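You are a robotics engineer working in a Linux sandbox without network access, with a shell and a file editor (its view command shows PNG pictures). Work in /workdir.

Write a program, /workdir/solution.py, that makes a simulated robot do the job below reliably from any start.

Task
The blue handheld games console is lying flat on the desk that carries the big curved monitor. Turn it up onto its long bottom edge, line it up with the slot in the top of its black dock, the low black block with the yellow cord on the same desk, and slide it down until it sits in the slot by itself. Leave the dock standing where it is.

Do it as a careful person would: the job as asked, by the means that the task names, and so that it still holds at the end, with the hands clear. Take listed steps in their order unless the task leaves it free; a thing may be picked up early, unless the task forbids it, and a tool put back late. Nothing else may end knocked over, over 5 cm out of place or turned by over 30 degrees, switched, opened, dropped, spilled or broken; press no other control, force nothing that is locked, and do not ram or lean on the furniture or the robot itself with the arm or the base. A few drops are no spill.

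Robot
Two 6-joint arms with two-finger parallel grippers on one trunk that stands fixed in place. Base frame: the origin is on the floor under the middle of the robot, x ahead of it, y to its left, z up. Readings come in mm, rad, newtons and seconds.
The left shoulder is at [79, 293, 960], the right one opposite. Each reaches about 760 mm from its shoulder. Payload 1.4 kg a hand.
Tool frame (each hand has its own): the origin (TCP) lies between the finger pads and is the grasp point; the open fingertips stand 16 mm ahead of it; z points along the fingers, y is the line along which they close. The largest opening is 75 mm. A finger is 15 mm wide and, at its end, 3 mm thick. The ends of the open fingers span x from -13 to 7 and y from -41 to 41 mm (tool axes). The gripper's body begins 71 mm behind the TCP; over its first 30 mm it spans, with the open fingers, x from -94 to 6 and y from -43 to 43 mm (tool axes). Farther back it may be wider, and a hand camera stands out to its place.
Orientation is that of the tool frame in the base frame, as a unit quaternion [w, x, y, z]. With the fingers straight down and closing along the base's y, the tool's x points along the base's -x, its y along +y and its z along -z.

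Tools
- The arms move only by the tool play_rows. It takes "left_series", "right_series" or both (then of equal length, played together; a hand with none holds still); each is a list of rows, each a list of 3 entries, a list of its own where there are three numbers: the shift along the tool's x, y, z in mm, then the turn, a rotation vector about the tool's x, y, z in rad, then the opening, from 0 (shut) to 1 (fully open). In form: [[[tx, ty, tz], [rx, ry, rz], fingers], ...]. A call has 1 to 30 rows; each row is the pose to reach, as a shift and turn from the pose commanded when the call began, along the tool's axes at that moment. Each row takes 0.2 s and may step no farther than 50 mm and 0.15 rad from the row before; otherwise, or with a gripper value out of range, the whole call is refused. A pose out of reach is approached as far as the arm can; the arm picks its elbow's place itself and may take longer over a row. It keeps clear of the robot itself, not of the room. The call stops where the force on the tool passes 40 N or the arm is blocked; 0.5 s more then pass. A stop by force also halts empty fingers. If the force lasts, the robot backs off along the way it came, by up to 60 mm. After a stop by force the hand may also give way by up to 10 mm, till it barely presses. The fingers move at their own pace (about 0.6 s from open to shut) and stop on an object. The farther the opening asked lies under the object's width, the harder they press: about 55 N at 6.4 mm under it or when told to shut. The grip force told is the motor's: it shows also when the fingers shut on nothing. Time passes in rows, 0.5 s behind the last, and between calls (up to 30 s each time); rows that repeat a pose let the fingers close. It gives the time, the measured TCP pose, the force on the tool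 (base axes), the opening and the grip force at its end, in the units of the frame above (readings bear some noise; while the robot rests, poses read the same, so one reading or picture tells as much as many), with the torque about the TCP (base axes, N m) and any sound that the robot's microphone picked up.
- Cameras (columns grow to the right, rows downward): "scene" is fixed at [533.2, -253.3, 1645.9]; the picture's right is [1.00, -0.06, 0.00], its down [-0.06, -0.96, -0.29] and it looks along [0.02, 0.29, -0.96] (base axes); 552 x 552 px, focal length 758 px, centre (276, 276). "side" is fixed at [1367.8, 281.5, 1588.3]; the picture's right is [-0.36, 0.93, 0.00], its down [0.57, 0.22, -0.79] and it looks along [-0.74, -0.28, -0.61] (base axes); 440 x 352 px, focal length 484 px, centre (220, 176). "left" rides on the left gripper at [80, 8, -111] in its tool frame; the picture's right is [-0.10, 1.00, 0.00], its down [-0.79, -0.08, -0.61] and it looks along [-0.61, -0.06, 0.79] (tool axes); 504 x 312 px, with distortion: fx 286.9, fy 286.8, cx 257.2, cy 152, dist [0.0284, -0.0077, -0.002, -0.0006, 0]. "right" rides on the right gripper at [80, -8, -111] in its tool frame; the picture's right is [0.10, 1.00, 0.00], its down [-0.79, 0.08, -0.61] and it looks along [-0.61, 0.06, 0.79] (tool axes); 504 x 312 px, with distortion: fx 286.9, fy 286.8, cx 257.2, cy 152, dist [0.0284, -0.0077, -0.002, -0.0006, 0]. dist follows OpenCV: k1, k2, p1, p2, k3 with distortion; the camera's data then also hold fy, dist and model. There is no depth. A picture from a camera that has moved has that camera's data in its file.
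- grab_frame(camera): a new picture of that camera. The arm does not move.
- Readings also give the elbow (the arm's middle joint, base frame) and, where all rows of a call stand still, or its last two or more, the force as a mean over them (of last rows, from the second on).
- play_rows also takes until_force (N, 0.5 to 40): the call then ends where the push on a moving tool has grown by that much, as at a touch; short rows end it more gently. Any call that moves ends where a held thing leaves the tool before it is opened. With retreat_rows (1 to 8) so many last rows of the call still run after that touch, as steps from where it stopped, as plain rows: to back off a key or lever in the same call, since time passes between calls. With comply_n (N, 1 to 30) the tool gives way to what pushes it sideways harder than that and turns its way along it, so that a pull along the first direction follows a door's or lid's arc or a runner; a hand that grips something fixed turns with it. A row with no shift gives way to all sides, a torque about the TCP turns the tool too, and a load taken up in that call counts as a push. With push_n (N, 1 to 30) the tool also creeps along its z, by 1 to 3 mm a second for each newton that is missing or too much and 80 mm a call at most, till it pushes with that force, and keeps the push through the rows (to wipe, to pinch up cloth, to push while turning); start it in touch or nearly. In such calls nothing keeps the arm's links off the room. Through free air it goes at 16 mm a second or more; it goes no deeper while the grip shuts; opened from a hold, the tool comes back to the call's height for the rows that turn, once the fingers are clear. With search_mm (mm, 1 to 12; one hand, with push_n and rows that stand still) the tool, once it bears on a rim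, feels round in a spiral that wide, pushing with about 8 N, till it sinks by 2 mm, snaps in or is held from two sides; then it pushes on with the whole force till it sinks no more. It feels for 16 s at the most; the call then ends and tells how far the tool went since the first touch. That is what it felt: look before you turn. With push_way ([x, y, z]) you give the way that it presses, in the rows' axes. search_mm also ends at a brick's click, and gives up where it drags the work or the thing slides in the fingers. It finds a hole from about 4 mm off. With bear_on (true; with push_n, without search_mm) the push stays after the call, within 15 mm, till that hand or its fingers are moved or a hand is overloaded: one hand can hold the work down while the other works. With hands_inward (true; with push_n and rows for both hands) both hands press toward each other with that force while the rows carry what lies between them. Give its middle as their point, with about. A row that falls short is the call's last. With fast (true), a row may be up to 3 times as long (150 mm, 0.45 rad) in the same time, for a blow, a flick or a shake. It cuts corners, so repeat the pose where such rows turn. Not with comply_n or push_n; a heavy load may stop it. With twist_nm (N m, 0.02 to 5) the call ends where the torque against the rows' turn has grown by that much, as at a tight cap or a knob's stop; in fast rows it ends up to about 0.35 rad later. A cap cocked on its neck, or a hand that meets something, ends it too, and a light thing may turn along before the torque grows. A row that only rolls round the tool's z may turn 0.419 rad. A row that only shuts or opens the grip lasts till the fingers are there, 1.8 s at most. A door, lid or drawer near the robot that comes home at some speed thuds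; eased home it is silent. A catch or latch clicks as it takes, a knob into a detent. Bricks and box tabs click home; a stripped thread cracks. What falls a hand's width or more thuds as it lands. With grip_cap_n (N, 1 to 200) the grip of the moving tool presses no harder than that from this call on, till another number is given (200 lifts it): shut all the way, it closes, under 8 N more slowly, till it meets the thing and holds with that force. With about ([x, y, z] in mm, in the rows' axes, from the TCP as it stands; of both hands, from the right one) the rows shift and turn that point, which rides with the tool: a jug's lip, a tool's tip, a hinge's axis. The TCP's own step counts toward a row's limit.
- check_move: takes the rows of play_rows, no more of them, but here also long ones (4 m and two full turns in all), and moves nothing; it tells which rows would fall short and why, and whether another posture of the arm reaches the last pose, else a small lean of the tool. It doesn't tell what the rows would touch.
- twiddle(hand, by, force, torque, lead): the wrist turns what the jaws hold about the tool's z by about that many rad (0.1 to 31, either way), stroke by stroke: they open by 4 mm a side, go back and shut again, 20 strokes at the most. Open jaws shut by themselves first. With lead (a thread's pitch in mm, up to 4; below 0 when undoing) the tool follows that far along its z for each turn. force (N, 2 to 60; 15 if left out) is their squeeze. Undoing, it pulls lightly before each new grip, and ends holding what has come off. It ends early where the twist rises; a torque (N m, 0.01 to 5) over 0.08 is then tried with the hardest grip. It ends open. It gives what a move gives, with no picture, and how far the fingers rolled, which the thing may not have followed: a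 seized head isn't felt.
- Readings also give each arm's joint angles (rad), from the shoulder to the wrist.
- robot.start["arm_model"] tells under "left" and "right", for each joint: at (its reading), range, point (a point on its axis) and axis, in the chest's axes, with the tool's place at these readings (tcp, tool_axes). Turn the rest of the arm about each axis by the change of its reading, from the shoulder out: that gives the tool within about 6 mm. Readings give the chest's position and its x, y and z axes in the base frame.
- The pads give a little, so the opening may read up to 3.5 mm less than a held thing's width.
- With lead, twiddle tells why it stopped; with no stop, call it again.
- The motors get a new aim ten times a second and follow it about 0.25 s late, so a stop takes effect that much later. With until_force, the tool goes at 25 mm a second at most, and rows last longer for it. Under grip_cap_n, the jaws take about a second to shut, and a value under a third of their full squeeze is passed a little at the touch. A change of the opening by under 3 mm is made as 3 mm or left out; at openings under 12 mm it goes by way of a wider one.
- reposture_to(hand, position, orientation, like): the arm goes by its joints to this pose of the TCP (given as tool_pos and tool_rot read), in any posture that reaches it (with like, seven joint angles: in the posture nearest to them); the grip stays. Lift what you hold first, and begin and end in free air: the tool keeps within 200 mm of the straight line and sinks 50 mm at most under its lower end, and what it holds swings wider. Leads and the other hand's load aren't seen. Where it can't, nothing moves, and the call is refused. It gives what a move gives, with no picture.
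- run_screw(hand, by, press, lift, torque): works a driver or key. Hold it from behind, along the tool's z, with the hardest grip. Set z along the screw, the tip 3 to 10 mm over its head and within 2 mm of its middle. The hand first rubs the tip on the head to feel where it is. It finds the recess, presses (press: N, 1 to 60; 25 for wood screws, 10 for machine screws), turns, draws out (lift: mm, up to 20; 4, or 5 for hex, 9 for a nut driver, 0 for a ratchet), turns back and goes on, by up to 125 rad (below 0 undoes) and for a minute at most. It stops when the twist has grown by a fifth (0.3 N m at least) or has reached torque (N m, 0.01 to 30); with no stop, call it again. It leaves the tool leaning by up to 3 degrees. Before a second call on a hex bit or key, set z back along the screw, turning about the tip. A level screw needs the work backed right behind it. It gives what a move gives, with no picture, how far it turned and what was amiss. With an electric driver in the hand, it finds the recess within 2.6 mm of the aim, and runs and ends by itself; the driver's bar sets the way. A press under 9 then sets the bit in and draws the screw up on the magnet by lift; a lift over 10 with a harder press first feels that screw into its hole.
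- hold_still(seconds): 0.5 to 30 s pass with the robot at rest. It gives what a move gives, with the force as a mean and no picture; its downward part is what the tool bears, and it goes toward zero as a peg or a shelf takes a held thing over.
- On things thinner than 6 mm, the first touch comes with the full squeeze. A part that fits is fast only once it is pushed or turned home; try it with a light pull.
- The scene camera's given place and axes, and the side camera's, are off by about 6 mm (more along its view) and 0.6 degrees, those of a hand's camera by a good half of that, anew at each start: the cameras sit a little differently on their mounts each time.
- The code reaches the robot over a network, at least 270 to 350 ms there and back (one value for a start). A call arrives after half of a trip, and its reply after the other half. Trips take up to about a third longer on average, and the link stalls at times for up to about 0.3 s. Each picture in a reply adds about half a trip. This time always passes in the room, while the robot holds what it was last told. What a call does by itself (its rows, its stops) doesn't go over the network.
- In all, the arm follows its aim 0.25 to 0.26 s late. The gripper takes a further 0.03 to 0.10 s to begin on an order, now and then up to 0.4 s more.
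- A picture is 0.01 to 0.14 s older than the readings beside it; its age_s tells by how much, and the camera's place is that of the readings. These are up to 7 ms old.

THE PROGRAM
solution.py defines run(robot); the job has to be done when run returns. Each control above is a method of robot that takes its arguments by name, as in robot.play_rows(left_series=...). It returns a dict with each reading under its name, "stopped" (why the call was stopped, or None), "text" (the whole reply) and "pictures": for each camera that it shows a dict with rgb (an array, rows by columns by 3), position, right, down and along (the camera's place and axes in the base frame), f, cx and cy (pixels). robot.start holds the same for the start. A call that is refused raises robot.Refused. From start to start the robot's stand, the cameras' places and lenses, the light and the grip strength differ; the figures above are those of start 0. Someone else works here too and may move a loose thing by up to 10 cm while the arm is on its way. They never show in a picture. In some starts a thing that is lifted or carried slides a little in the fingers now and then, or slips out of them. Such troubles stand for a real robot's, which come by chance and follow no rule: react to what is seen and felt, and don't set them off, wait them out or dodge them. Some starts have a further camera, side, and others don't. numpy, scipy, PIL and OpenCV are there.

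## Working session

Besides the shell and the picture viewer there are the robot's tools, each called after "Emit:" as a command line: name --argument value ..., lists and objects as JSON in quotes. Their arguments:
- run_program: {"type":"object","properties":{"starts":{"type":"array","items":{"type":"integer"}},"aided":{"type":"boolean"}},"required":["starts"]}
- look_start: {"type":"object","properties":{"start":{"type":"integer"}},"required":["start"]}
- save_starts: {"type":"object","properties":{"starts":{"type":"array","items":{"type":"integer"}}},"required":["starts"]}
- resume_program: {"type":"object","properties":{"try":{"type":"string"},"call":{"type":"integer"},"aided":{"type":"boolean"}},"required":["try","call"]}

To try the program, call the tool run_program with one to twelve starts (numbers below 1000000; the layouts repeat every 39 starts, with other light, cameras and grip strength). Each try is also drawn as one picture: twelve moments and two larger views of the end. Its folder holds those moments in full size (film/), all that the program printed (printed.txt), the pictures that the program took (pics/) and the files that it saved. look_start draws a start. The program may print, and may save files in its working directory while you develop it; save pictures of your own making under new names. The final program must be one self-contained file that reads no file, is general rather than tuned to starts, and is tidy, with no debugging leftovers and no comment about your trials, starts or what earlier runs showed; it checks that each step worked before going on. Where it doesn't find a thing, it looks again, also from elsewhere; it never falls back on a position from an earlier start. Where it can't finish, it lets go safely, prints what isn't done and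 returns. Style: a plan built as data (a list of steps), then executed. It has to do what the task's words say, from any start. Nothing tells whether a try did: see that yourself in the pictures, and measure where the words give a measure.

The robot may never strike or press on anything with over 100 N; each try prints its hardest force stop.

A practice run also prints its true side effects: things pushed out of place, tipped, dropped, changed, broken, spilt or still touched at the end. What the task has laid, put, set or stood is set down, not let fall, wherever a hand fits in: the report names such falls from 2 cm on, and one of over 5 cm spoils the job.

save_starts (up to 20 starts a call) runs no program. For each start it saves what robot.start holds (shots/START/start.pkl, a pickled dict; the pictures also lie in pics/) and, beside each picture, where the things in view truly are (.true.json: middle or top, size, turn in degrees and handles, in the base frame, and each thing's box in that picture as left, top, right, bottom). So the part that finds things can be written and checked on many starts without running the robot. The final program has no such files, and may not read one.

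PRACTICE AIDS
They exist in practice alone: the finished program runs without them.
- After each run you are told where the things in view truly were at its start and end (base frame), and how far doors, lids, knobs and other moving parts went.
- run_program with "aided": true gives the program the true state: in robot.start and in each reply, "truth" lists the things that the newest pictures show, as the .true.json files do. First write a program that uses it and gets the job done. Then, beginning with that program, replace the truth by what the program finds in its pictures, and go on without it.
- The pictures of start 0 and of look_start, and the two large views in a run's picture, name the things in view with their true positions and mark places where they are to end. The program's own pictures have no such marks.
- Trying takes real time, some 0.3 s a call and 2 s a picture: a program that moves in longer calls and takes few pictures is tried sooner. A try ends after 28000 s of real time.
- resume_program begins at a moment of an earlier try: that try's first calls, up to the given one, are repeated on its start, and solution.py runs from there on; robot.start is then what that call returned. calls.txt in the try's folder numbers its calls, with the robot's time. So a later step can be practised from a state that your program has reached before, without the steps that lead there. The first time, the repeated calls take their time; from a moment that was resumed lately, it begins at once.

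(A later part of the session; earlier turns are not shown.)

```bash
cd /workdir && cat src/dbg.py && cat dev/h_drag.py && cat dev/fault_drop.py && cat dev/summ.py && ls runs | tail -30
```

```text
# ======== development logging (not part of the final file)
import pickle, time
np.set_printoptions(precision=1, suppress=True, linewidth=220)
_L = open('log.txt', 'w'); _S = {'n': 0, 'truth': {}, 'step': '', 'depth': 0}
_print = print
def print(*a):
    t = ' '.join(str(x) for x in a); _L.write(t + '\n'); _L.flush()
    if t.startswith('=='): _S['step'] = t[3:]
    elif not t.startswith(' '): _print(t)
def _tr():
    c, d = _S['truth'].get('handheld console'), _S['truth'].get('console dock')
    if not c or not d: return ''
    D = shift(*d['centre'][:2], 720) @ turn('z', d['yaw'])
    return f"TRUE {apply(inv(D), c['centre'])} yaw {c['yaw'] - d['yaw']:.0f} tilt {c['tilt']} foot {c['foot_top_z'][0] - 720:.0f} dock {d['centre'][:2]} {d['yaw']}"
def _est(b):
    if 'console' not in b.pose or 'dock' not in b.pose: return ''
    M = inv(b.pose['dock']) @ b.pose['console']
    g = difference(GRIP, inv(b.pose['console']) @ b.pose['right']); gp = (inv(b.pose['console']) @ b.pose['right'])[:3, 3] - GRIP[:3, 3]
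    return f"EST {M[:3, 3]} ypr {Rotation.from_matrix(M[:3, :3]).as_euler('ZYX', degrees=True)} grip {gp} {g[3:]}"
_take, _play, _look, _view, _see = Rig.take, Rig.play, Rig.look, Rig.view, Belief.see
def take(self, reply):
    _S['reply'] = reply
    return _take(self, reply)
class _Spy:
    def __init__(self, robot): self._r = robot
    def __getattr__(self, k):
        f = getattr(self._r, k)
        if k not in ('play_rows', 'grab_frame'): return f
        def g(**kw):
            reply = f(**kw)
            if isinstance(reply.get('truth'), list): _S['truth'].update({t['name']: t for t in reply['truth']})
            return reply
        return g
_run = run
def run(robot): _run(_Spy(robot))
def play(self, hand, command, step, opening=None, **o):
    r0, c0 = self.reading[hand], self.command[hand]
    try: return _play(self, hand, command, step, opening, **o)
    finally: _played(self, hand, command, r0, c0)
def _played(self, hand, command, r0, c0):
    R = _S['reply']; r1 = self.reading[hand]
    U = turn('z', 28)[:3, :3].T
    e = np.degrees(Rotation.from_matrix(r1[:3, :3] @ self.command[hand][:3, :3].T).as_rotvec())
    short = ' '.join(l[l.index('(row'):] for l in R['text'].split('\n') if 'out of reach' in l and '(row' in l)
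    print(f"   {hand} at {r1[:3, 3].round()} cmd {U @ (command - c0)[:3, 3]} moved {U @ (r1 - r0)[:3, 3]} off {U @ (r1 - self.command[hand])[:3, 3]} {U @ e} F {R.get(hand + '_contact_force')} gap {R.get(hand + '_finger_gap')} q4 {R[hand + '_joint angles'][4]:.2f} t {R.get('clock')} {'STOP ' + R['stopped'] if R['stopped'] else ''} {'SHORT ' + short if short else ''} {'SOUND ' + str(R['sound']) if R.get('sound') else ''}")
def see(self, view, names):
    _S['depth'] += 1; new, match = _see(self, view, names); _S['depth'] -= 1
    if not _S['depth']:
        pickle.dump(dict(pose=self.pose, cov=self.cov, gap=self.gap, after=new.pose, cam=view.camera, pic={**view.picture, 'rgb': view.picture['rgb'].astype(np.uint8)}, names=names, truth=dict(_S['truth']), step=_S['step']), open(f"see_{_S['n']:03d}.pkl", 'wb'))
        print(f"  #{_S['n']} {view.camera:5s}", ' '.join(f"{k[:4]}:" + (f"{match[k][0]:.2f}/{match[k][1]:.0f}" if k in match else 'MISS') for k in names), _est(new), _tr()); _S['n'] += 1
    return new, match
Rig.take, Rig.play, Belief.see = take, play, see
def _named(step):
    def action(job):
        print('==', step.name); return step.action(job)
    return step._replace(action=action)
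PLAN = [_named(step) for step in PLAN]; SET_DOWN = _named(SET_DOWN)
_contacts = Belief.shows_contacts
def shows_contacts(self, view, side):
    along = np.arange(-60, 61); blue = self.sample(view, view.blue, 'console', along, [side * WIDTH / 2], [-1, 0, 1, 2]).mean(1)
    print(f" contacts {np.median(blue) - max(blue[np.abs(along - x) < 3].mean() for x in (-11, 11)):.1f}"); return _contacts(self, view, side)
Belief.shows_contacts = shows_contacts

_find, _choose = Belief.find, Belief.choose
def find(self, views, name):
    _S['finds'] = _S.get('finds', 0) + 1
    pickle.dump(dict(pose=self.pose, cov=self.cov, gap=self.gap, name=name, truth=dict(_S['truth']), pics={v.camera: {**v.picture, 'rgb': v.picture['rgb'].astype(np.uint8)} for v in views}), open(f"find_{_S['finds']:02d}.pkl", 'wb'))
    _S['depth'] += 1; t = time.process_time(); f = _find(self, views, name)
    shares = f and [round(float(f.see(v, [name])[1].get(name, [0])[0]), 2) for v in views]; _S['depth'] -= 1
    print(f" find{_S['finds']} {name}", f and f"{f.pose[name][:3, 3]} {heading(f.pose[name]):.0f} up {f.pose[name][2, 2]:.1f} {shares} {_est(f)}", _tr(), f"cpu {time.process_time() - t:.1f}")
    return f
Belief.find = find


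# ---- harness: displace the console first, then let the plan cope
_ste = Job.slide_to_edge
def _displace(job):
    if not _S.get('displaced'):
        _S['displaced'] = True
        key = int(abs(job.rig.robot.start['right_tool_pos'][0]) * 10) % 7
        moves = {3: [(-20, 50, 0, 0), (-70, 45, 0, 0)], 1: [(-20, 10, 75, 15)], 6: [(-20, 40, -50, -20)], 2: [(-20, 30, 60, 20), (-50, 20, 30, 15)], 4: [(-20, 10, 75, 10), (-30, 10, 70, 12)], 0: [(-20, 60, -40, -15)]}[key]
        for by, x, y, yaw in moves:
            spot = footing(job.pose('console')) @ shift(by, 0, THICKNESS)
            job.drag(spot, shift(x, y, 0) @ spot @ turn('z', yaw)); job.find_things(); c = _S['truth']['handheld console']
            print('displaced', by, x, y, yaw, c['centre'], c['yaw'])
        _S['report'] = True
    _ste(job)
    if STOPAFTER: raise SystemError
_ft = Job.find_things
def find_things(self):
    _ft(self); c = _S['truth']['handheld console']
    if _S.get('report'): print('now', c['centre'], c['yaw'])
Job.find_things = find_things
PLAN = [s._replace(action=lambda job: (print("== slide it to the desk's edge"), _displace(job))) if 'edge' in s.name and 'slide' in s.name else s for s in PLAN]
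_run2 = run
def run(robot):
    try: _run2(robot)
    except SystemError: pass


# ---- fault injection: loosen the grip at some point of the way
_FAULTS = FAULTLIST
def _drop(job):
    rig = job.rig
    print('FAULT drop at', _tr())
    if job.kind == 'pivot':
        rig.take(rig.robot.play_rows(right_series=[[[0, 0, 0], [0, 0, 0], 0.0]] * 6, grip_cap_n=1))
        rig.take(rig.robot.play_rows(right_series=[[[0, 0, 0], [0, 0, 0], 0.0]] * 3, grip_cap_n=200))
    else:
        rig.take(rig.robot.play_rows(right_series=[[[0, 0, 0], [0, 0, 0], 0.3]] * 3))
        rig.take(rig.robot.play_rows(right_series=[[[0, 0, 0], [0, 0, 0], 0.0]] * 3))
    rig.view('scene'); print('after', _S['reply']['right_finger_gap'], _tr())
_carry = Job.carry
def carry(self, goal, *a, **k):
    key = int(abs(self.rig.robot.start['right_tool_pos'][0]) * 10) % len(_FAULTS)
    step, n, part, self.kind = _FAULTS[key]
    _S.setdefault('count', {}); c = _S['count'][_S['step']] = _S['count'].get(_S['step'], 0) + 1
    if _S['step'].startswith(step) and c == n and not _S.get('done'):
        _S['done'] = True; print('fault', _FAULTS[key])
        C = self.pose('console'); mid = C @ motion(difference(C, goal) * part)
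        self.rig.move('right', mid @ inv(C) @ self.pose('right'), 12, 2, 3)
        self.rig.view('scene'); _drop(self)
        if STOPAFTER:
            self.rig.holding = False; self.rig.grip('right', 0.5)
            self.rig.move('right', self.pose('right') @ shift(0, 0, -80)); self.clear_hands()
            pickle.dump((self.rig.view('scene').picture, _S['truth']), open('after.pkl', 'wb')); print('parked', _tr())
            raise SystemError
        return self.observe()
    return _carry(self, goal, *a, **k)
Job.carry = carry
_run2 = run
def run(robot):
    try: _run2(robot)
    except SystemError: pass
import sys,glob,re,numpy as np
# one line per run: dock displacement by phase, largest grip offset, misses
for run in sorted(glob.glob(f'/workdir/runs/{sys.argv[1]}_start*'),key=lambda r:int(r.split('start')[1])):
    L=open(run+'/log.txt').read().splitlines();step='';d0=None;dk={};g=[];miss=0;err=[];last='';stops=0;t=0;notes=[]
    for l in L:
        if l.startswith('=='): step=l[3:]
        elif not l.startswith(' '): notes.append(l[:70])
        m=re.search(r'dock \[(.*?), (.*?)\] (\S+)$',l)
        if m:
            d=np.array([float(x) for x in m.groups()]);d0=d if d0 is None else d0;dk[step[:5]]=(round(float(np.linalg.norm((d-d0)[:2]))),round(float((d-d0)[2])))
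        if step[:4] in('turn','brin','line','slid') and 'edge' not in step and l.startswith('  #') and 'EST' in l:
            miss+=l.count('cons:MISS')
            if ' scene ' in l or 'scene' in l[:14]:
                f=lambda k:np.array(re.search(k+r' \[(.*?)\]',l).group(1).split(),float)
                g.append(np.r_[f('grip')[:2],float(re.search(r'grip \[.*?\] \[(.*?)\]',l).group(1).split()[1])])
                if 'TRUE' in l and step[:4] in('line','slid'): err.append(f('EST')-f('TRUE'))
        if 'TRUE' in l: last=l[l.index('TRUE')+5:l.rindex(' dock')]
        for k in('STOP','SHORT','SOUND'):
            if k in l: notes.append(step[:4]+':'+l[l.index(k):][:40].strip())
        if l.startswith(' contacts'): notes.append(l.strip())
        m=re.search(r' t (\d+)',l); t=m.group(1) if m else t
    g=np.array(g) if g else np.zeros((1,3));e=np.abs(err).max(0).round(1) if err else ''
    print(run.split('start')[1].rjust(4),'t',t,'dock',{k:v for k,v in dk.items() if v!=(0,0)},'grip',g[0].round(),g[-1].round(),'miss',miss,'err',e,'|',re.sub(' +',' ',last),*[n for n in notes if not n.startswith('[')])
016_start8
016_start9
017_start38
017_start39
017_start40
017_start41
017_start42
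017_start43
018_start0
018_start1
018_start2
018_start3
018_start8
018_start9
019_start0
019_start1
019_start2
019_start3
020_start0
020_start1
020_start2
020_start3
020_start8
020_start9
021_start0
021_start1
021_start2
021_start3
021_start8
021_start9
```

```bash
cd /workdir && grep -v '^  #' runs/021_start3/log.txt | cut -c1-210 | sed -n 1,90p
```

```text
 find1 console [ 636.7 -109.6  729. ] 0 up 1.0 [0.79]   cpu 1.9
== clear the hands
   left at [331. 330. 919.] cmd [ 52.9 155.   -3.1] moved [ 53.5 154.5  -3.7] off [ 0.6 -0.6 -0.6] [0.5 0.3 0. ] F [6.2, -1.1, 1.2] gap 0.0 q4 0.93 t 3.9   
   right at [ 400. -302.  856.] cmd [ -35.9 -103.2  -62.4] moved [ -37.1 -104.5  -66.2] off [-1.1 -1.2 -3.8] [ 0.   0.8 -0.3] F [5.7, -0.2, -0.8] gap 75.0 q4 0.35 t 6.0   
== find the console and the dock
   left at [ 390.  203. 1002.] cmd [  -8.5 -142.6   80.4] moved [  -7.3 -139.4   82.7] off [1.2 3.2 2.3] [-0.4 -0.6  0.7] F [-4.7, 1.2, -2.5] gap 74.6 q4 1.05 t 8.6   
   right at [ 389. -191. 1007.] cmd [ 44.3 103.2 144. ] moved [ 43.2 102.6 150.6] off [-1.4 -0.6  6.4] [ 0.1 -1.1  0.7] F [-4.0, -2.0, -4.6] gap 75.0 q4 1.06 t 10.8   
 find2 console [ 639.8 -111.   729. ] -0 up 1.0 [0.94, 0.73, 0.87]  TRUE [-107.2 -227.3    9. ] yaw -28 tilt 90 foot 0 dock [628.0, 135.0] 28.0 cpu 2.5
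 find3 dock [632.8 137.9 720. ] 28 up 1.0 [0.82, 0.9, 0.94] EST [-108.8 -226.8    9.2] ypr [-27.9   0.   -0.1] grip [-141.5  -69.8  273.4] [ 70.   37.1 -61.2] TRUE [-107.2 -227.3    9. ] yaw -28 tilt 90 foot 0 
   right at [ 402. -294.  865.] cmd [ -41.4  -96.7 -142.5] moved [ -36.8  -96.5 -141.3] off [ 3.2 -0.4  7.6] [-0.1 -1.   0.1] F [-3.0, 1.9, 1.1] gap 75.0 q4 0.28 t 18.8   
== slide it to the desk's edge
   right at [ 579. -111.  813.] cmd [243.3  76.4 -55.9] moved [242.2  78.1 -52.1] off [ 2.2  1.3 11.4] [-0.2 -1.8  0.7] F [-8.7, -4.2, 1.5] gap 60.0 q4 0.33 t 21.7   
   right at [ 608. -110.  766.] cmd [ 25.3 -14.7 -47.8] moved [ 25.6 -12.7 -46.7] off [ 2.5  3.3 12.4] [-0.4 -1.2  0.4] F [-7.2, -2.6, 0.9] gap 60.0 q4 0.33 t 24.9   
   right at [ 621. -108.  758.] cmd [-47.1   6.  -91.1] moved [13.  -4.1 -8.2] off [62.6 -6.8 95.3] [ -3.3 -13.1   0.2] F [-4.4, 0.0, 18.4] gap 59.8 q4 0.26 t 29.4   
   right at [633. -98. 761.] cmd [13.7 19.9  0. ] moved [14.3  2.7  2.6] off [ 63.2 -24.   97.9] [ -3.8 -14.5  -2.6] F [-5.7, -3.8, 17.3] gap 59.7 q4 0.37 t 31.8   
   right at [650. -65. 768.] cmd [26.8 34.9  0. ] moved [30.9 21.3  7.5] off [ 67.3 -37.6 105.4] [ -3.8 -16.1  -3.8] F [-3.3, -6.8, 16.8] gap 59.5 q4 0.61 t 34.4   
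   right at [646. -45. 770.] cmd [-4.1 13.6  0. ] moved [ 6.1 19.3  1.2] off [ 77.5 -31.9 106.6] [ -3.4 -18.4  -2.7] F [3.0, -2.7, 15.5] gap 59.5 q4 0.64 t 35.9   
   right at [645. -46. 769.] cmd [-10.2  -5.7   0. ] moved [-1.6  0.2 -0.7] off [ 86.1 -26.  105.9] [ -3.1 -20.4  -1.8] F [4.1, -1.9, 14.9] gap 59.5 q4 0.62 t 37.3   
   right at [645. -44. 790.] cmd [ 86.1 -26.  115.9] moved [ 1.6  1.7 21. ] off [ 1.6  1.7 11. ] [-0.2 -0.8  0.2] F [-6.5, -4.2, 0.4] gap 60.0 q4 0.65 t 44.2   
   right at [604. -44. 841.] cmd [-35.3  18.8  60. ] moved [-36.8  19.2  51.5] off [0.1 2.2 2.5] [ 0.  -0.2  0.5] F [9.2, 4.0, 0.9] gap 60.0 q4 0.54 t 45.7   
   left at [394. 199. 988.] cmd [  2.5  -6.  -14.9] moved [  1.9  -4.9 -15.5] off [0.8 3.4 2.8] [-0.7 -0.6  0.7] F [-1.9, 1.5, -1.4] gap 74.6 q4 1.07 t 47.5   
   right at [ 386. -184. 1008.] cmd [-259.4  -23.1  163.9] moved [-257.6  -21.7  167.3] off [1.9 3.7 5.7] [-0.  -1.2  1. ] F [4.4, 1.6, 2.4] gap 75.0 q4 0.96 t 50.5   
 find4 console [648.4 -62.9 729. ] -9 up 1.0 [0.48, 0.74, 0.8]  TRUE [ -79.4 -185.5    9. ] yaw -37 tilt 90 foot 0 dock [628.0, 135.0] 28.0 cpu 2.0
 find5 dock [633.4 137.5 719.9] 28 up 1.0 [0.82, 0.87, 0.94] EST [ -81.1 -185.4    9.3] ypr [-36.5  -0.   -0. ] grip [-127.2 -149.8  275.7] [ 61.6  41.5 -68.2] TRUE [ -79.4 -185.5    9. ] yaw -37 tilt 90 foot 0
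   right at [ 399. -298.  866.] cmd [ -43.2 -102.7 -144.7] moved [ -42.2 -106.4 -142.6] off [ 2.9 -0.   7.8] [-0.4 -1.   0. ] F [0.5, 0.2, 2.5] gap 75.0 q4 0.28 t 57.5   
displaced -20 30 60 20 [645.0, -66.0, 729.0] -9.0
   right at [553. -51. 816.] cmd [253.1 142.7 -56.8] moved [251.2 145.4 -50.1] off [ 0.9  2.7 14.5] [ 0.  -1.4  0.6] F [-8.0, -4.4, 1.1] gap 60.0 q4 0.38 t 60.6   
   right at [582. -48. 765.] cmd [ 26.6 -11.7 -50.7] moved [ 27.8 -10.7 -50.9] off [ 2.2  3.7 14.3] [-0.3 -1.3  0.4] F [-8.5, -4.8, 1.0] gap 60.0 q4 0.36 t 63.7   
   right at [585. -46. 757.] cmd [-48.    6.9 -89.8] moved [ 3.5 -0.  -8.3] off [53.7 -3.3 95.7] [ -3.6 -11.   -0.3] F [-7.3, -0.9, 21.8] gap 60.0 q4 0.34 t 68.1   
   right at [589. -44. 758.] cmd [10.7  6.4  0. ] moved [4.6 0.2 1. ] off [47.6 -9.6 96.7] [ -3.5 -10.3  -2.5] F [-10.7, -4.7, 23.2] gap 59.8 q4 0.38 t 70.3   
   right at [606. -31. 761.] cmd [21.8 13.5 -0. ] moved [20.7  3.5  3.7] off [ 46.5 -19.6 100.4] [-3.4 -9.9 -2.7] F [-5.4, -3.1, 22.1] gap 59.8 q4 0.47 t 72.6   
   right at [606. -29. 761.] cmd [ 1.1 10.  -0. ] moved [0.4 1.8 0. ] off [ 45.8 -27.8 100.4] [-3.4 -9.3 -3.1] F [0.0, -4.0, 21.6] gap 59.8 q4 0.47 t 74.1   
   right at [608. -13. 762.] cmd [0.7 8.2 0. ] moved [10.2 12.9  0.5] off [ 55.3 -23.  100.9] [ -3.5 -11.9  -3. ] F [-1.6, -4.0, 20.4] gap 60.0 q4 0.39 t 75.3   
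   right at [609. -10. 778.] cmd [ 55.3 -23.  110.9] moved [ 1.5  2.2 16.4] off [1.5 2.2 6.4] [-0.1 -0.8  0.4] F [11.2, 6.3, -2.5] gap 60.0 q4 0.41 t 82.3   
   right at [566. -11. 834.] cmd [-35.3  18.8  60. ] moved [-38.4  19.6  55.7] off [-1.5  3.1  2.1] [-0.1 -0.   0.6] F [8.2, 4.1, -0.4] gap 60.0 q4 0.41 t 83.8   
   left at [394. 198. 988.] cmd [1.3 0.5 0.5] moved [0.1 0.4 0.1] off [-0.6  1.9  2.8] [-0.6 -0.5  0.2] F [-3.5, 1.2, -2.6] gap 74.6 q4 1.07 t 85.5   
   right at [ 386. -182. 1006.] cmd [-241.5  -64.4  171. ] moved [-239.1  -66.4  172. ] off [0.9 1.1 3. ] [-0.1 -0.8 -0.1] F [2.1, 1.2, -0.5] gap 75.0 q4 0.96 t 88.6   
 find6 console [662.2 -51.3 729. ] -19 up 1.0 [0.58, 0.84, 0.82]  TRUE [ -62.2 -181.     9. ] yaw -47 tilt 90 foot 0 dock [628.0, 135.0] 28.0 cpu 2.4
 find7 dock [633.6 138.1 719.9] 28 up 1.0 [0.83, 0.87, 0.95] EST [ -64.1 -181.6    9.3] ypr [-47.  -0.  -0.] grip [-102.  -205.8  273.8] [ 56.9  49.2 -73. ] TRUE [ -62.2 -181.     9. ] yaw -47 tilt 90 foot 0 do
   right at [ 395. -292.  868.] cmd [ -43.8 -102.4 -142.8] moved [ -43.5 -102.  -138.3] off [1.2 1.5 7.5] [-0.3 -0.9  0.1] F [0.2, 0.0, 2.5] gap 75.0 q4 0.27 t 96.5   
displaced -50 20 30 15 [658.0, -54.0, 729.0] -19.0
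   right at [582. -32. 817.] cmd [287.  141.9 -59.2] moved [287.2 142.3 -50.7] off [ 1.4  1.9 16. ] [-0.  -1.6  0.8] F [-9.4, -6.6, 0.1] gap 60.0 q4 0.59 t 99.8   
   right at [618. -24. 773.] cmd [ 28.4 -12.3 -51. ] moved [ 36.   -9.8 -43.9] off [ 9.1  4.5 23.1] [-0.1 -2.2  1. ] F [-11.3, -6.2, 3.9] gap 60.0 q4 0.73 t 103.0   
   right at [614. -24. 770.] cmd [-7.7 -2.5 -7.1] moved [-4.2  1.4 -3.1] off [12.5  8.4 27.1] [ 0.1 -3.4  0.8] F [-6.0, -2.6, 4.4] gap 60.0 q4 0.64 t 104.5   
   right at [611. -24. 763.] cmd [-50.2   3.9 -94. ] moved [-2.4  1.5 -7.1] off [ 60.4   6.  114. ] [ -3.7 -12.8   0.8] F [-2.6, 2.9, 23.3] gap 60.0 q4 0.61 t 109.0   
   right at [617. -41. 762.] cmd [-32.  -33.2  -0. ] moved [ -2.9 -17.8  -1.1] off [ 89.5  21.3 112.9] [ -0.2 -18.8   2.6] F [-1.4, 5.3, 19.9] gap 59.5 q4 0.27 t 112.0   
   right at [ 618. -105.  756.] cmd [-59.8 -43.2   0. ] moved [-28.6 -56.9  -5.4] off [120.7   7.5 107.5] [ -2.3 -25.6   3.2] F [0.3, 4.6, 15.7] gap 59.7 q4 0.07 t 115.8   
   right at [ 606. -114.  754.] cmd [-31.2  13.8   0. ] moved [-15.1  -2.2  -2.4] off [136.8  -8.4 105.1] [ -3.8 -29.    2.1] F [4.9, 3.5, 15.6] gap 59.8 q4 0.14 t 118.1   
   right at [ 595. -114.  753.] cmd [-16.1  16.   -0. ] moved [-10.    5.1  -0.9] off [142.9 -19.3 104.2] [ -4.8 -30.3   0.5] F [5.6, 1.9, 17.0] gap 59.8 q4 0.18 t 119.9   
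   right at [ 595. -113.  772.] cmd [142.9 -19.3 114.2] moved [ 0.1  0.8 19.6] off [0.1 0.8 9.6] [ 0.2 -0.6 -0. ] F [-5.9, -2.0, 1.6] gap 60.0 q4 0.20 t 126.8   
   right at [ 556. -111.  828.] cmd [-35.3  18.8  60. ] moved [-33.4  20.1  55.3] off [2.  2.1 4.9] [ 0.4 -0.9  0.6] F [6.5, 3.6, -2.1] gap 60.0 q4 0.24 t 128.2   
   left at [396. 199. 989.] cmd [ 1.1  1.  -0.2] moved [0.8 0.7 0. ] off [-0.4  0.9  3.5] [-0.7 -0.7 -0.1] F [-1.2, -0.6, -1.1] gap 74.6 q4 1.08 t 130.0   
   right at [ 381. -182.  999.] cmd [-182.2   19.1  177.8] moved [-187.4   19.9  171.7] off [-3.1  3.  -1.3] [0.1 0.1 0. ] F [2.2, 1.4, -1.8] gap 75.0 q4 0.97 t 132.9   
 find8 console [ 657.8 -139.3  729. ] -15 up 1.0 [0.57, 0.71, 0.81]  TRUE [-108.  -256.3    9. ] yaw -43 tilt 90 foot 0 dock [628.0, 135.0] 28.0 cpu 2.3
 find9 dock [633.8 137.9 719.9] 28 up 1.0 [0.84, 0.89, 0.94] EST [-109.4 -256.9    9.2] ypr [-43.1  -0.   -0. ] grip [-140.6 -107.3  266.7] [ 60.6  46.6 -71.2] TRUE [-108.  -256.3    9. ] yaw -43 tilt 90 foot 0
   right at [ 401. -291.  872.] cmd [ -38.  -104.3 -135.8] moved [ -33.8 -105.7 -127.3] off [1.1 1.7 7.2] [-0.1 -1.3  0.2] F [-0.1, 0.8, 2.8] gap 75.0 q4 0.27 t 140.7   
now [653.0, -142.0, 729.0] -15.0
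   right at [ 585. -122.  815.] cmd [239.3  62.5 -63.1] moved [241.8  62.2 -57.2] off [ 3.7  1.4 13.1] [ 0.2 -1.7  0.5] F [-8.4, -2.7, 0.2] gap 60.0 q4 0.40 t 143.6   
   right at [ 609. -122.  764.] cmd [ 21.9 -14.9 -49.2] moved [ 21.4 -11.5 -50.4] off [ 3.1  4.8 11.9] [ 0.2 -1.1 -0.1] F [-8.5, -2.4, 1.7] gap 60.0 q4 0.38 t 146.7   
   right at [ 620. -124.  758.] cmd [-46.3   4.5 -88.8] moved [ 8.2 -6.6 -6.7] off [57.5 -6.3 94. ] [ -4.4 -11.8   0.5] F [-10.3, 0.0, 20.7] gap 59.8 q4 0.30 t 151.0   
   right at [ 616. -123.  757.] cmd [-15.1  14.2   0. ] moved [-3.   2.7 -0.5] off [ 69.6 -17.8  93.5] [ -5.5 -14.4  -2.2] F [-4.7, 0.1, 19.6] gap 60.0 q4 0.23 t 152.9   
   right at [ 610. -118.  757.] cmd [-19.3  22.5  -0. ] moved [-2.6  7.   0.1] off [ 86.3 -33.4  93.6] [ -6.5 -18.8  -3.7] F [2.4, -1.5, 15.5] gap 59.8 q4 0.13 t 155.4   
   right at [ 604. -111.  757.] cmd [-16.7  15.6   0. ] moved [-2.2 10.   0. ] off [100.8 -39.   93.6] [ -6.9 -22.4  -3.2] F [4.7, -1.6, 14.5] gap 59.8 q4 0.15 t 157.3   
   right at [ 593. -105.  756.] cmd [-14.5   5.6   0. ] moved [-7.   9.7 -1.1] off [108.3 -34.8  92.5] [ -6.7 -23.7  -1.9] F [4.8, -2.3, 15.1] gap 59.8 q4 0.21 t 159.0   
   right at [ 591. -104.  772.] cmd [108.3 -34.8 102.5] moved [-1.3  2.  15.2] off [-1.3  2.   5.2] [-0.  -0.1  0.4] F [-4.3, -1.6, 0.2] gap 60.0 q4 0.23 t 165.8   
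   right at [ 555. -101.  828.] cmd [-35.3  18.8  60. ] moved [-30.   19.5  56.9] off [4.  2.6 2.1] [ 0.1 -0.6  0.5] F [5.7, 1.5, -1.2] gap 60.0 q4 0.27 t 167.3   
   left at [396. 200. 989.] cmd [ 0.4  0.9 -0.4] moved [ 0.5  0.2 -0.1] off [0.2 0.2 4. ] [-0.8 -0.8 -0.3] F [-0.7, -0.7, 0.4] gap 74.6 q4 1.08 t 169.0   
   right at [ 381. -186. 1000.] cmd [-188.6    7.1  177.1] moved [-193.5    6.9  171.9] off [-1.   2.6 -3.2] [ 0.1 -0.4 -0.1] F [-1.2, 1.0, -2.3] gap 75.0 q4 0.97 t 171.9   
 find10 console [ 645.  -125.7  729. ] -12 up 1.0 [0.53, 0.72, 0.85]  TRUE [-112.9 -237.8    9. ] yaw -40 tilt 90 foot 0 dock [628.0, 135.0] 28.0 cpu 2.4
 find11 dock [633.6 137.6 719.9] 28 up 1.0 [0.84, 0.89, 0.95] EST [-114.2 -238.5    9.3] ypr [-40.1  -0.   -0. ] grip [-130.1 -107.6  268.1] [ 61.7  44.7 -69.5] TRUE [-112.9 -237.8    9. ] yaw -40 tilt 90 foot 
   right at [ 400. -291.  873.] cmd [ -36.6 -101.5 -137.2] moved [ -32.4 -102.4 -127. ] off [3.2 1.8 7. ] [-0.4 -1.1 -0. ] F [-1.6, 1.8, 1.2] gap 75.0 q4 0.29 t 179.7   
now [640.0, -128.0, 729.0] -12.0
   right at [ 580. -117.  814.] cmd [242.4  70.2 -64.8] moved [240.4  69.9 -58.9] off [ 1.2  1.5 12.9] [ 0.  -1.5  0.5] F [-10.3, -6.0, 0.4] gap 60.0 q4 0.36 t 182.6   
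   right at [ 610. -115.  765.] cmd [ 26.6 -14.3 -48.5] moved [ 27.3 -12.1 -49. ] off [ 2.   3.7 12.4] [-0.  -1.3  0.2] F [-1.5, 0.4, 0.9] gap 60.0 q4 0.35 t 186.0   
   right at [ 620. -115.  758.] cmd [-47.5   5.7 -89.5] moved [ 8.6 -5.1 -7. ] off [58.  -7.1 94.8] [ -4.2 -11.9   0.1] F [-7.4, 0.3, 19.9] gap 59.8 q4 0.31 t 190.2   
   right at [ 615. -115.  757.] cmd [-12.9   6.8  -0. ] moved [-3.7  2.1 -1.2] off [ 67.2 -11.8  93.6] [ -5.  -13.6  -0.7] F [-0.5, 2.3, 18.9] gap 59.8 q4 0.26 t 192.1   
   right at [ 611. -116.  758.] cmd [-12.6   8.6  -0. ] moved [-4.   1.6  0.4] off [ 75.8 -18.8  94. ] [ -5.7 -16.   -1.4] F [-0.4, 0.8, 17.6] gap 60.0 q4 0.21 t 193.9   
   right at [ 608. -113.  757.] cmd [-8.6  7.   0. ] moved [-1.1  3.9 -0.7] off [ 83.3 -21.9  93.3] [ -6.2 -17.8  -1.3] F [-5.3, -1.9, 16.5] gap 60.0 q4 0.22 t 195.6   
   right at [ 608. -112.  757.] cmd [-7.5  3.1 -0. ] moved [-0.   0.4  0.3] off [ 90.7 -24.7  93.6] [ -6.6 -19.6  -1. ] F [2.4, 1.5, 14.9] gap 60.0 q4 0.22 t 196.8   
   right at [ 605. -111.  768.] cmd [ 90.7 -24.7 103.6] moved [-1.7  2.4 11.2] off [-1.7  2.4  1.2] [ 0.2 -0.1  0.1] F [-1.4, -0.8, -0.7] gap 60.0 q4 0.24 t 203.7   
   right at [ 569. -110.  828.] cmd [-35.3  18.8  60. ] moved [-31.7  18.6  60. ] off [1.9 2.1 1.2] [ 0.2 -0.6  0.5] F [2.1, -0.8, 0.2] gap 60.0 q4 0.27 t 205.1   
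   left at [396. 200. 988.] cmd [0.2 0.4 0.3] moved [0.2 0.2 0. ] off [0.3 0.7 3.1] [-0.8 -0.6 -0.3] F [-1.3, 0.4, -0.5] gap 74.6 q4 1.08 t 206.9   
   right at [ 382. -185. 1005.] cmd [-197.2   20.4  177.1] moved [-199.9   20.8  176.8] off [-0.8  2.8  1. ] [-0.  -0.8  0.2] F [-2.7, 0.1, -3.1] gap 75.0 q4 0.97 t 209.8   
 find12 console [ 652.7 -127.1  729. ] -12 up 1.0 [0.48, 0.7, 0.84]  TRUE [-104.9 -242.1    9. ] yaw -41 tilt 90 foot 0 dock [628.0, 135.0] 28.0 cpu 2.4
 find13 dock [633.2 137.4 720. ] 28 up 1.0 [0.85, 0.87, 0.96] EST [-107.2 -242.9    9.2] ypr [-40.  -0.  -0.] grip [-137.4 -109.4  271.3] [ 60.6  44.3 -69.9] TRUE [-104.9 -242.1    9. ] yaw -41 tilt 90 foot 0 d
   right at [ 400. -291.  872.] cmd [ -36.2 -100.1 -140.4] moved [ -33.8 -102.5 -132.8] off [1.7 0.4 8.5] [-0.4 -1.3  0.1] F [1.1, 1.0, 2.7] gap 75.0 q4 0.29 t 217.4   
now [649.0, -128.0, 729.0] -13.0
   right at [ 580. -112.  814.] cmd [244.2  72.8 -62.2] moved [243.3  74.2 -58.7] off [ 0.8  1.7 12.1] [-0.2 -1.4  0.7] F [-10.5, -5.1, 0.8] gap 60.0 q4 0.39 t 220.2   
   right at [ 610. -111.  767.] cmd [ 25.  -15.7 -47.9] moved [ 26.5 -13.7 -47. ] off [ 2.2  3.7 13. ] [-0.  -1.3  0.4] F [-11.6, -3.1, 2.0] gap 60.0 q4 0.38 t 223.4   
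   right at [ 619. -112.  758.] cmd [-48.2   5.9 -90.9] moved [ 7.5 -4.2 -8.9] off [58.  -6.4 95.1] [ -4.3 -11.9   0.1] F [-5.2, -0.4, 19.9] gap 59.8 q4 0.33 t 227.8   
```

```bash
cd /workdir && grep -v '^  #' runs/021_start1/log.txt | cut -c1-240 | sed -n 8,70p
```

```text
 find2 console [638.9 -69.  729. ] 0 up 1.0 [0.88, 0.85, 0.91]  TRUE [-107.2 -227.3    9. ] yaw -28 tilt 90 foot 0 dock [628.0, 185.0] 28.0 cpu 2.8
 find3 dock [628.1 182.  720. ] 28 up 1.0 [0.82, 0.88, 0.96] EST [-109.  -227.5    9.2] ypr [-28.1  -0.   -0. ] grip [-144.6 -114.9  275.2] [ 68.9  32.9 -60.6] TRUE [-107.2 -227.3    9. ] yaw -28 tilt 90 foot 0 dock [628.0, 185.0] 28.0 cpu 
   right at [ 405. -293.  862.] cmd [ -35.3  -96.9 -144.2] moved [ -31.7  -99.2 -139.5] off [ 0.3 -0.9  5.8] [-0.3 -0.8 -0.3] F [-1.6, 1.0, 2.5] gap 75.1 q4 0.35 t 20.1   
== slide it to the desk's edge
   right at [582. -63. 807.] cmd [262.2 118.4 -59.4] moved [264.3 120.  -54.8] off [ 2.4  0.7 10.5] [ 0.  -1.6  0.1] F [2.5, 0.6, 1.5] gap 59.9 q4 0.51 t 23.2   
   right at [611. -66. 759.] cmd [ 23.5 -17.  -47. ] moved [ 24.2 -16.4 -47.8] off [3.2 1.2 9.7] [ 0.2 -1.5 -0.2] F [-11.6, -4.4, 1.3] gap 59.9 q4 0.54 t 26.1   
   right at [614. -64. 753.] cmd [-47.5   7.3 -89.2] moved [ 3.1  0.7 -5.7] off [53.8 -5.4 93.3] [ -2.2 -11.5  -0.4] F [-2.2, 0.7, 20.8] gap 59.9 q4 0.54 t 30.3   
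   right at [634. -43. 754.] cmd [18.  28.2  0. ] moved [27.7  8.7  0.9] off [ 63.6 -24.8  94.2] [ -3.5 -14.7  -2.8] F [2.1, -1.8, 15.4] gap 59.7 q4 0.59 t 32.5   
   right at [638. -30. 755.] cmd [12.2 48.9  0. ] moved [9.9 9.7 0.4] off [ 63.6 -24.8  94.2] [ -3.5 -14.7  -2.8] F [0.6, -5.5, 14.7] gap 59.7 q4 0.76 t 34.5  SHORT (row 6: the arm is stretched; short by 5.0 mm and 0.017 rad) 
   right at [636. -26. 754.] cmd [ 2.3 39.2  0. ] moved [ 0.1  4.9 -0.4] off [ 63.6 -24.8  94.2] [ -3.5 -14.7  -2.8] F [2.4, -4.7, 12.7] gap 59.7 q4 0.75 t 35.7  SHORT (row 2: the arm is stretched; short by 5.0 mm and 0.017 rad) 
   right at [636. -25. 754.] cmd [ 2.2 34.3  0. ] moved [0.3 0.3 0.2] off [ 63.6 -24.8  94.2] [ -3.5 -14.7  -2.8] F [2.1, -4.9, 14.2] gap 59.7 q4 0.74 t 36.7  SHORT (row 1: the arm is stretched; short by 3.0 mm and 0.017 rad) 
   right at [625. -17. 760.] cmd [ 63.6 -24.8 104.2] moved [-6.5 12.3  5.6] off [ 63.6 -24.8  94.2] [ -3.5 -14.7  -2.8] F [-0.7, -0.7, -0.5] gap 59.9 q4 0.81 t 43.1  SHORT (row 28: the arm is stretched; short by 6.0 mm and 0.0 rad) 
   right at [564. -17. 802.] cmd [-35.3  18.8  60. ] moved [-53.4  29.1  41.6] off [ 45.5 -14.5  75.8] [ -2.7 -13.   -2.5] F [8.3, 3.9, 0.3] gap 59.9 q4 0.51 t 44.5   
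   left at [393. 198. 992.] cmd [  5.9  -6.1 -10.1] moved [  1.   -5.5 -10.9] off [-3.8  3.4  2.5] [ 0.  -0.5 -1. ] F [-3.2, 0.2, -1.3] gap 75.1 q4 1.04 t 46.1   
   right at [ 347. -184.  949.] cmd [-231.3  -66.7  198. ] moved [-270.2  -46.4  147.1] off [ 6.3  6.  24.6] [ -2.7 -13.7  -2.6] F [4.4, 2.0, 0.6] gap 75.1 q4 0.80 t 49.3   
 find4 console [657.5 -33.  729. ] 0 up 1.0 [0.55, 0.85, 0.82]  TRUE [ -74. -203.    9.] yaw -28 tilt 90 foot 0 dock [628.0, 185.0] 28.0 cpu 2.1
 find5 dock [627.8 180.7 720. ] 28 up 1.0 [0.81, 0.89, 0.97] EST [ -75.8 -203.9    9.2] ypr [-27.8  -0.   -0. ] grip [-203.1 -143.3  222.2] [ 67.2  34.1 -62.5] TRUE [ -74. -203.    9.] yaw -28 tilt 90 foot 0 dock [628.0, 185.0] 28.0 cpu 2.1
   right at [ 414. -291.  868.] cmd [  -2.5 -120.6  -91.2] moved [   9.8 -126.   -80.1] off [18.6  0.6 35.8] [ -3.1 -13.7  -3.1] F [-3.6, 0.9, 2.4] gap 75.1 q4 0.38 t 56.4   
displaced -20 10 75 15 [658.0, -29.0, 729.0] 0.0
   right at [608. -34. 869.] cmd [273.4 150.6 -65.8] moved [291.5 135.9   0.8] off [ 36.7 -14.2 102.4] [ -2.4 -15.3  -2.2] F [-6.1, -2.3, 0.2] gap 59.9 q4 0.98 t 59.6   
   right at [607. -35. 852.] cmd [  11.9    0.3 -105.6] moved [ -1.3  -0.1 -16.9] off [ 36.7 -14.2 102.4] [ -2.4 -15.3  -2.2] F [-0.5, -0.6, 1.0] gap 59.9 q4 0.99 t 61.9  SHORT (row 2: the arm is stretched; short by 12.0 mm and 0.0 rad) 
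   right at [606. -36. 817.] cmd [ -33.6    8.2 -178.7] moved [ -0.7  -0.3 -35.2] off [ 36.7 -14.2 102.4] [ -2.4 -15.3  -2.2] F [0.2, -0.2, 0.4] gap 59.9 q4 0.94 t 63.9  SHORT (row 6: the arm is stretched; short by 7.0 mm and 0.017 rad) 
   right at [603. -44. 809.] cmd [-5.2 -9.8 -0. ] moved [-6.6 -5.4 -7.8] off [35.3 -9.8 94.6] [ -2.  -14.5  -2.2] F [7.9, 4.4, -0.3] gap 59.9 q4 0.70 t 65.3   
   right at [594. -67. 802.] cmd [-17.6 -14.9   0. ] moved [-19.3 -15.9  -7.9] off [ 33.6 -10.8  86.7] [ -2.3 -14.1  -2.6] F [10.8, 5.4, -1.9] gap 59.9 q4 0.55 t 67.1   
   right at [594. -66. 802.] cmd [1.7 1.  0. ] moved [0.3 0.4 0.3] off [ 32.2 -11.4  87. ] [ -2.5 -13.7  -2.8] F [3.9, 1.1, -1.4] gap 59.9 q4 0.55 t 68.3   
   right at [595. -64. 802.] cmd [ 1.4  0.6 -0. ] moved [2.3 1.1 0.5] off [ 33.1 -10.9  87.5] [ -2.4 -14.1  -2.6] F [6.0, 3.1, -0.1] gap 59.9 q4 0.53 t 69.6   
   right at [606. -68. 904.] cmd [ 33.1 -10.9  97.5] moved [  7.7  -8.2 101.9] off [ 7.7 -8.2 91.9] [ -2.4 -14.   -2.2] F [10.5, 4.8, -0.2] gap 59.9 q4 0.33 t 76.4   
   right at [556. -68. 959.] cmd [-35.3  18.8  60. ] moved [-44.4  23.3  54.7] off [-1.4 -3.7 86.6] [ -2.5 -15.3  -2.1] F [7.3, 2.9, 0.6] gap 59.9 q4 0.36 t 77.8   
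   left at [396. 202. 992.] cmd [5.9 1.  0.2] moved [ 3.3  1.1 -0.3] off [-5.2  3.5  2.4] [ 0.2 -0.4 -1.1] F [-3.7, 0.8, -1.5] gap 75.1 q4 1.03 t 79.6   
   right at [ 385. -175.  953.] cmd [-195.2  -24.    44.7] moved [-200.6  -15.    -6.1] off [-6.9  5.4 35.6] [ -2.6 -15.3  -2.6] F [-1.1, 0.7, -0.2] gap 75.1 q4 0.83 t 82.0   
 find6 console [657.7 -35.3 729. ] 0 up 1.0 [0.68, 0.84, 0.8]  TRUE [ -74. -203.    9.] yaw -28 tilt 90 foot 0 dock [628.0, 185.0] 28.0 cpu 2.6
 find7 dock [627.1 179.2 720. ] 28 up 1.0 [0.84, 0.88, 0.96] EST [ -75.4 -204.4    9.1] ypr [-27.7  -0.   -0. ] grip [-164.8 -135.4  225.3] [ 68.   33.8 -62.5] TRUE [ -74. -203.    9.] yaw -28 tilt 90 foot 0 dock [628.0, 185.0] 28.0 cpu 2.4
   right at [ 420. -284.  861.] cmd [ -39.2 -107.6  -94.3] moved [ -20.8 -112.5  -91.2] off [11.5  0.5 38.6] [ -2.7 -15.3  -2.7] F [-0.8, 0.9, 2.3] gap 75.1 q4 0.34 t 89.8   
now [658.0, -29.0, 729.0] 0.0
   right at [602. -33. 867.] cmd [265.7 148.8 -57.7] moved [278.6 137.    5.7] off [ 24.4 -11.2 102.1] [ -2.2 -15.6  -2. ] F [-5.3, -3.7, -1.0] gap 59.9 q4 1.01 t 93.1   
   right at [603. -33. 862.] cmd [  16.    -3.1 -102.8] moved [ 1.1 -0.6 -5.5] off [ 24.4 -11.2 102.1] [ -2.2 -15.6  -2. ] F [-0.8, -1.2, 0.8] gap 59.9 q4 1.02 t 95.5  SHORT (row 2: the arm is stretched; short by 12.0 mm and 0.0 rad) 
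   right at [604. -33. 836.] cmd [ -31.9    5.4 -187.3] moved [  1.1  -0.6 -25.3] off [ 24.4 -11.2 102.1] [ -2.2 -15.6  -2. ] F [-1.5, -1.2, 1.3] gap 59.9 q4 0.97 t 97.3  SHORT (row 5: the arm is stretched; short by 7.0 mm and 0.0 rad) 
   right at [602. -45. 824.] cmd [ -5.6 -12.1   0. ] moved [ -7.   -9.8 -11.9] off [22.9 -9.  90.2] [ -1.8 -14.5  -2.2] F [8.1, 3.6, 0.4] gap 59.9 q4 0.78 t 98.7   
   right at [591. -63. 815.] cmd [-17.9 -12.4   0. ] moved [-19.2 -11.   -9.3] off [21.6 -7.5 80.9] [ -2.  -14.   -2.3] F [-0.1, 1.2, -0.7] gap 59.9 q4 0.59 t 100.5   
   right at [594. -65. 816.] cmd [ 1.3 -1.4 -0. ] moved [ 1.9 -3.   1.1] off [22.2 -9.1 82. ] [ -1.9 -14.1  -2.2] F [11.6, 5.8, -1.1] gap 59.9 q4 0.58 t 101.7   
   right at [592. -65. 816.] cmd [-0.6  1.6  0. ] moved [-1.4  1.  -0.7] off [21.4 -9.8 81.3] [ -2.  -14.2  -2.1] F [12.3, 6.5, -1.4] gap 59.9 q4 0.58 t 102.9   
   right at [594. -70. 910.] cmd [21.4 -9.8 91.3] moved [-0.9 -5.5 94.5] off [-0.9 -5.5 84.5] [ -1.9 -14.1  -1.7] F [3.2, 0.7, -1.0] gap 59.9 q4 0.34 t 109.9   
   right at [545. -73. 964.] cmd [-35.3  18.8  60. ] moved [-44.   20.5  54. ] off [-9.6 -3.8 78.5] [ -2.  -15.   -1.8] F [6.9, 3.5, 0.4] gap 59.9 q4 0.39 t 111.3   
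   left at [401. 202. 993.] cmd [ 1.9  0.9 -0.7] moved [ 2.9 -1.1 -0.7] off [-2.4  1.   3.3] [-0.4 -0.7 -0.9] F [1.3, -0.6, 1.4] gap 75.1 q4 1.02 t 113.0   
   right at [ 384. -174.  958.] cmd [-183.4  -21.8   40. ] moved [-189.7  -13.4   -6. ] off [-15.9   4.4  32.4] [ -2.3 -15.3  -2.1] F [3.6, 2.3, 1.1] gap 75.1 q4 0.85 t 115.2   
 find8 console [657.5 -36.8 729. ] 0 up 1.0 [0.65, 0.83, 0.83]  TRUE [ -74. -203.    9.] yaw -28 tilt 90 foot 0 dock [628.0, 185.0] 28.0 cpu 2.5
 find9 dock [626.3 177.9 720. ] 28 up 1.0 [0.84, 0.87, 0.98] EST [ -75.1 -204.5    9.1] ypr [-27.6  -0.   -0. ] grip [-165.4 -133.9  231.6] [ 68.   33.8 -62.5] TRUE [ -74. -203.    9.] yaw -28 tilt 90 foot 0 dock [628.0, 185.0] 28.0 cpu 2.2
   right at [ 422. -282.  859.] cmd [ -38.3 -108.  -100.5] moved [ -16.8 -112.9  -98.8] off [ 5.6 -0.5 34.1] [ -2.6 -15.5  -2.2] F [0.3, 0.0, 3.0] gap 75.1 q4 0.33 t 122.8   
now [658.0, -29.0, 729.0] 0.0
   right at [598. -31. 869.] cmd [261.2 148.1 -56.4] moved [273.1 138.9   9.5] off [ 17.4  -9.7 100. ] [ -2.  -16.   -1.7] F [-8.8, -5.1, -0.7] gap 59.9 q4 0.94 t 125.8   
   right at [606. -28. 846.] cmd [  16.    -7.1 -106.1] moved [  7.4  -1.2 -22.3] off [ 17.4  -9.7 100. ] [ -2.  -16.   -1.7] F [-7.1, -3.3, 0.1] gap 59.9 q4 0.96 t 128.5  SHORT (row 3: the arm is stretched; short by 12.0 mm and 0.0 rad) 
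   right at [601. -32. 803.] cmd [ -38.2    2.  -173.8] moved [ -5.5  -1.4 -43.6] off [ 17.4  -9.7 100. ] [ -2.  -16.   -1.7] F [-4.9, -2.9, -0.2] gap 59.9 q4 0.91 t 130.5  SHORT (row 6: the arm is stretched; short by 6.0 mm and 0.017 rad) 
   right at [603. -46. 801.] cmd [ -5.4 -14.5  -0. ] moved [ -4.9 -13.   -1.3] off [18.  -8.2 98.7] [ -1.9 -15.7  -2.1] F [2.5, 1.8, 0.0] gap 59.9 q4 0.67 t 132.1   
   right at [592. -66. 796.] cmd [-20.1 -11.6  -0. ] moved [-19.4 -12.6  -5.7] off [18.7 -9.2 93. ] [ -2.  -15.4  -2.4] F [11.3, 5.8, -1.5] gap 59.9 q4 0.53 t 133.9   
   right at [590. -66. 795.] cmd [-0.7  1.   0. ] moved [-1.6  1.1 -0.9] off [17.8 -9.1 92.1] [ -2.  -15.4  -2.4] F [6.9, 3.2, -0.5] gap 59.9 q4 0.52 t 135.1   
   right at [590. -66. 795.] cmd [ 0.9 -0.1 -0. ] moved [-0.1  0.  -0.1] off [16.8 -9.  92. ] [ -2.1 -15.3  -2.5] F [0.9, 1.0, -0.8] gap 59.9 q4 0.52 t 136.3   
   right at [584. -75. 900.] cmd [ 16.8  -9.  102. ] moved [ -9.7  -5.  104.8] off [-9.7 -5.  94.8] [ -1.9 -15.6  -1.6] F [7.9, 3.5, -0.7] gap 59.9 q4 0.23 t 143.1   
   right at [533. -78. 951.] cmd [-35.3  18.8  60. ] moved [-45.8  21.   51.9] off [-20.2  -2.8  86.7] [ -2.  -16.7  -1.6] F [6.5, 3.3, 0.5] gap 59.9 q4 0.28 t 144.5   
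   left at [400. 204. 991.] cmd [0.2 1.7 1.1] moved [-0.8  1.1 -0.3] off [-3.4  1.5  0.8] [-0.4 -0.3 -0.3] F [-1.4, -0.3, -0.9] gap 75.1 q4 1.03 t 146.2   
   right at [ 383. -175.  953.] cmd [-170.9  -23.2   50.9] moved [-178.8  -15.1    1.8] off [-28.1   5.2  37.5] [ -2.3 -17.1  -2.2] F [-0.5, 1.6, -0.5] gap 75.1 q4 0.83 t 148.5   
 find10 console [657.  -37.9 729. ] 0 up 1.0 [0.7, 0.87, 0.8]  TRUE [ -74. -203.    9.] yaw -28 tilt 90 foot 0 dock [628.0, 185.0] 28.0 cpu 2.5
 find11 dock [626.3 177.  720. ] 28 up 1.0 [0.85, 0.86, 0.96] EST [ -75.3 -204.5    9.2] ypr [-27.7  -0.   -0. ] grip [-167.7 -134.7  227.5] [ 68.   33.8 -62.1] TRUE [ -74. -203.    9.] yaw -28 tilt 90 foot 0 dock [628.0, 185.0] 28.0 cpu 2.
   right at [ 425. -281.  858.] cmd [ -35.  -108.2  -96.5] moved [ -11.9 -113.3  -94.8] off [-5.   0.1 39.2] [ -2.4 -17.1  -2.1] F [-0.1, 0.2, 2.4] gap 75.1 q4 0.33 t 156.2   
```

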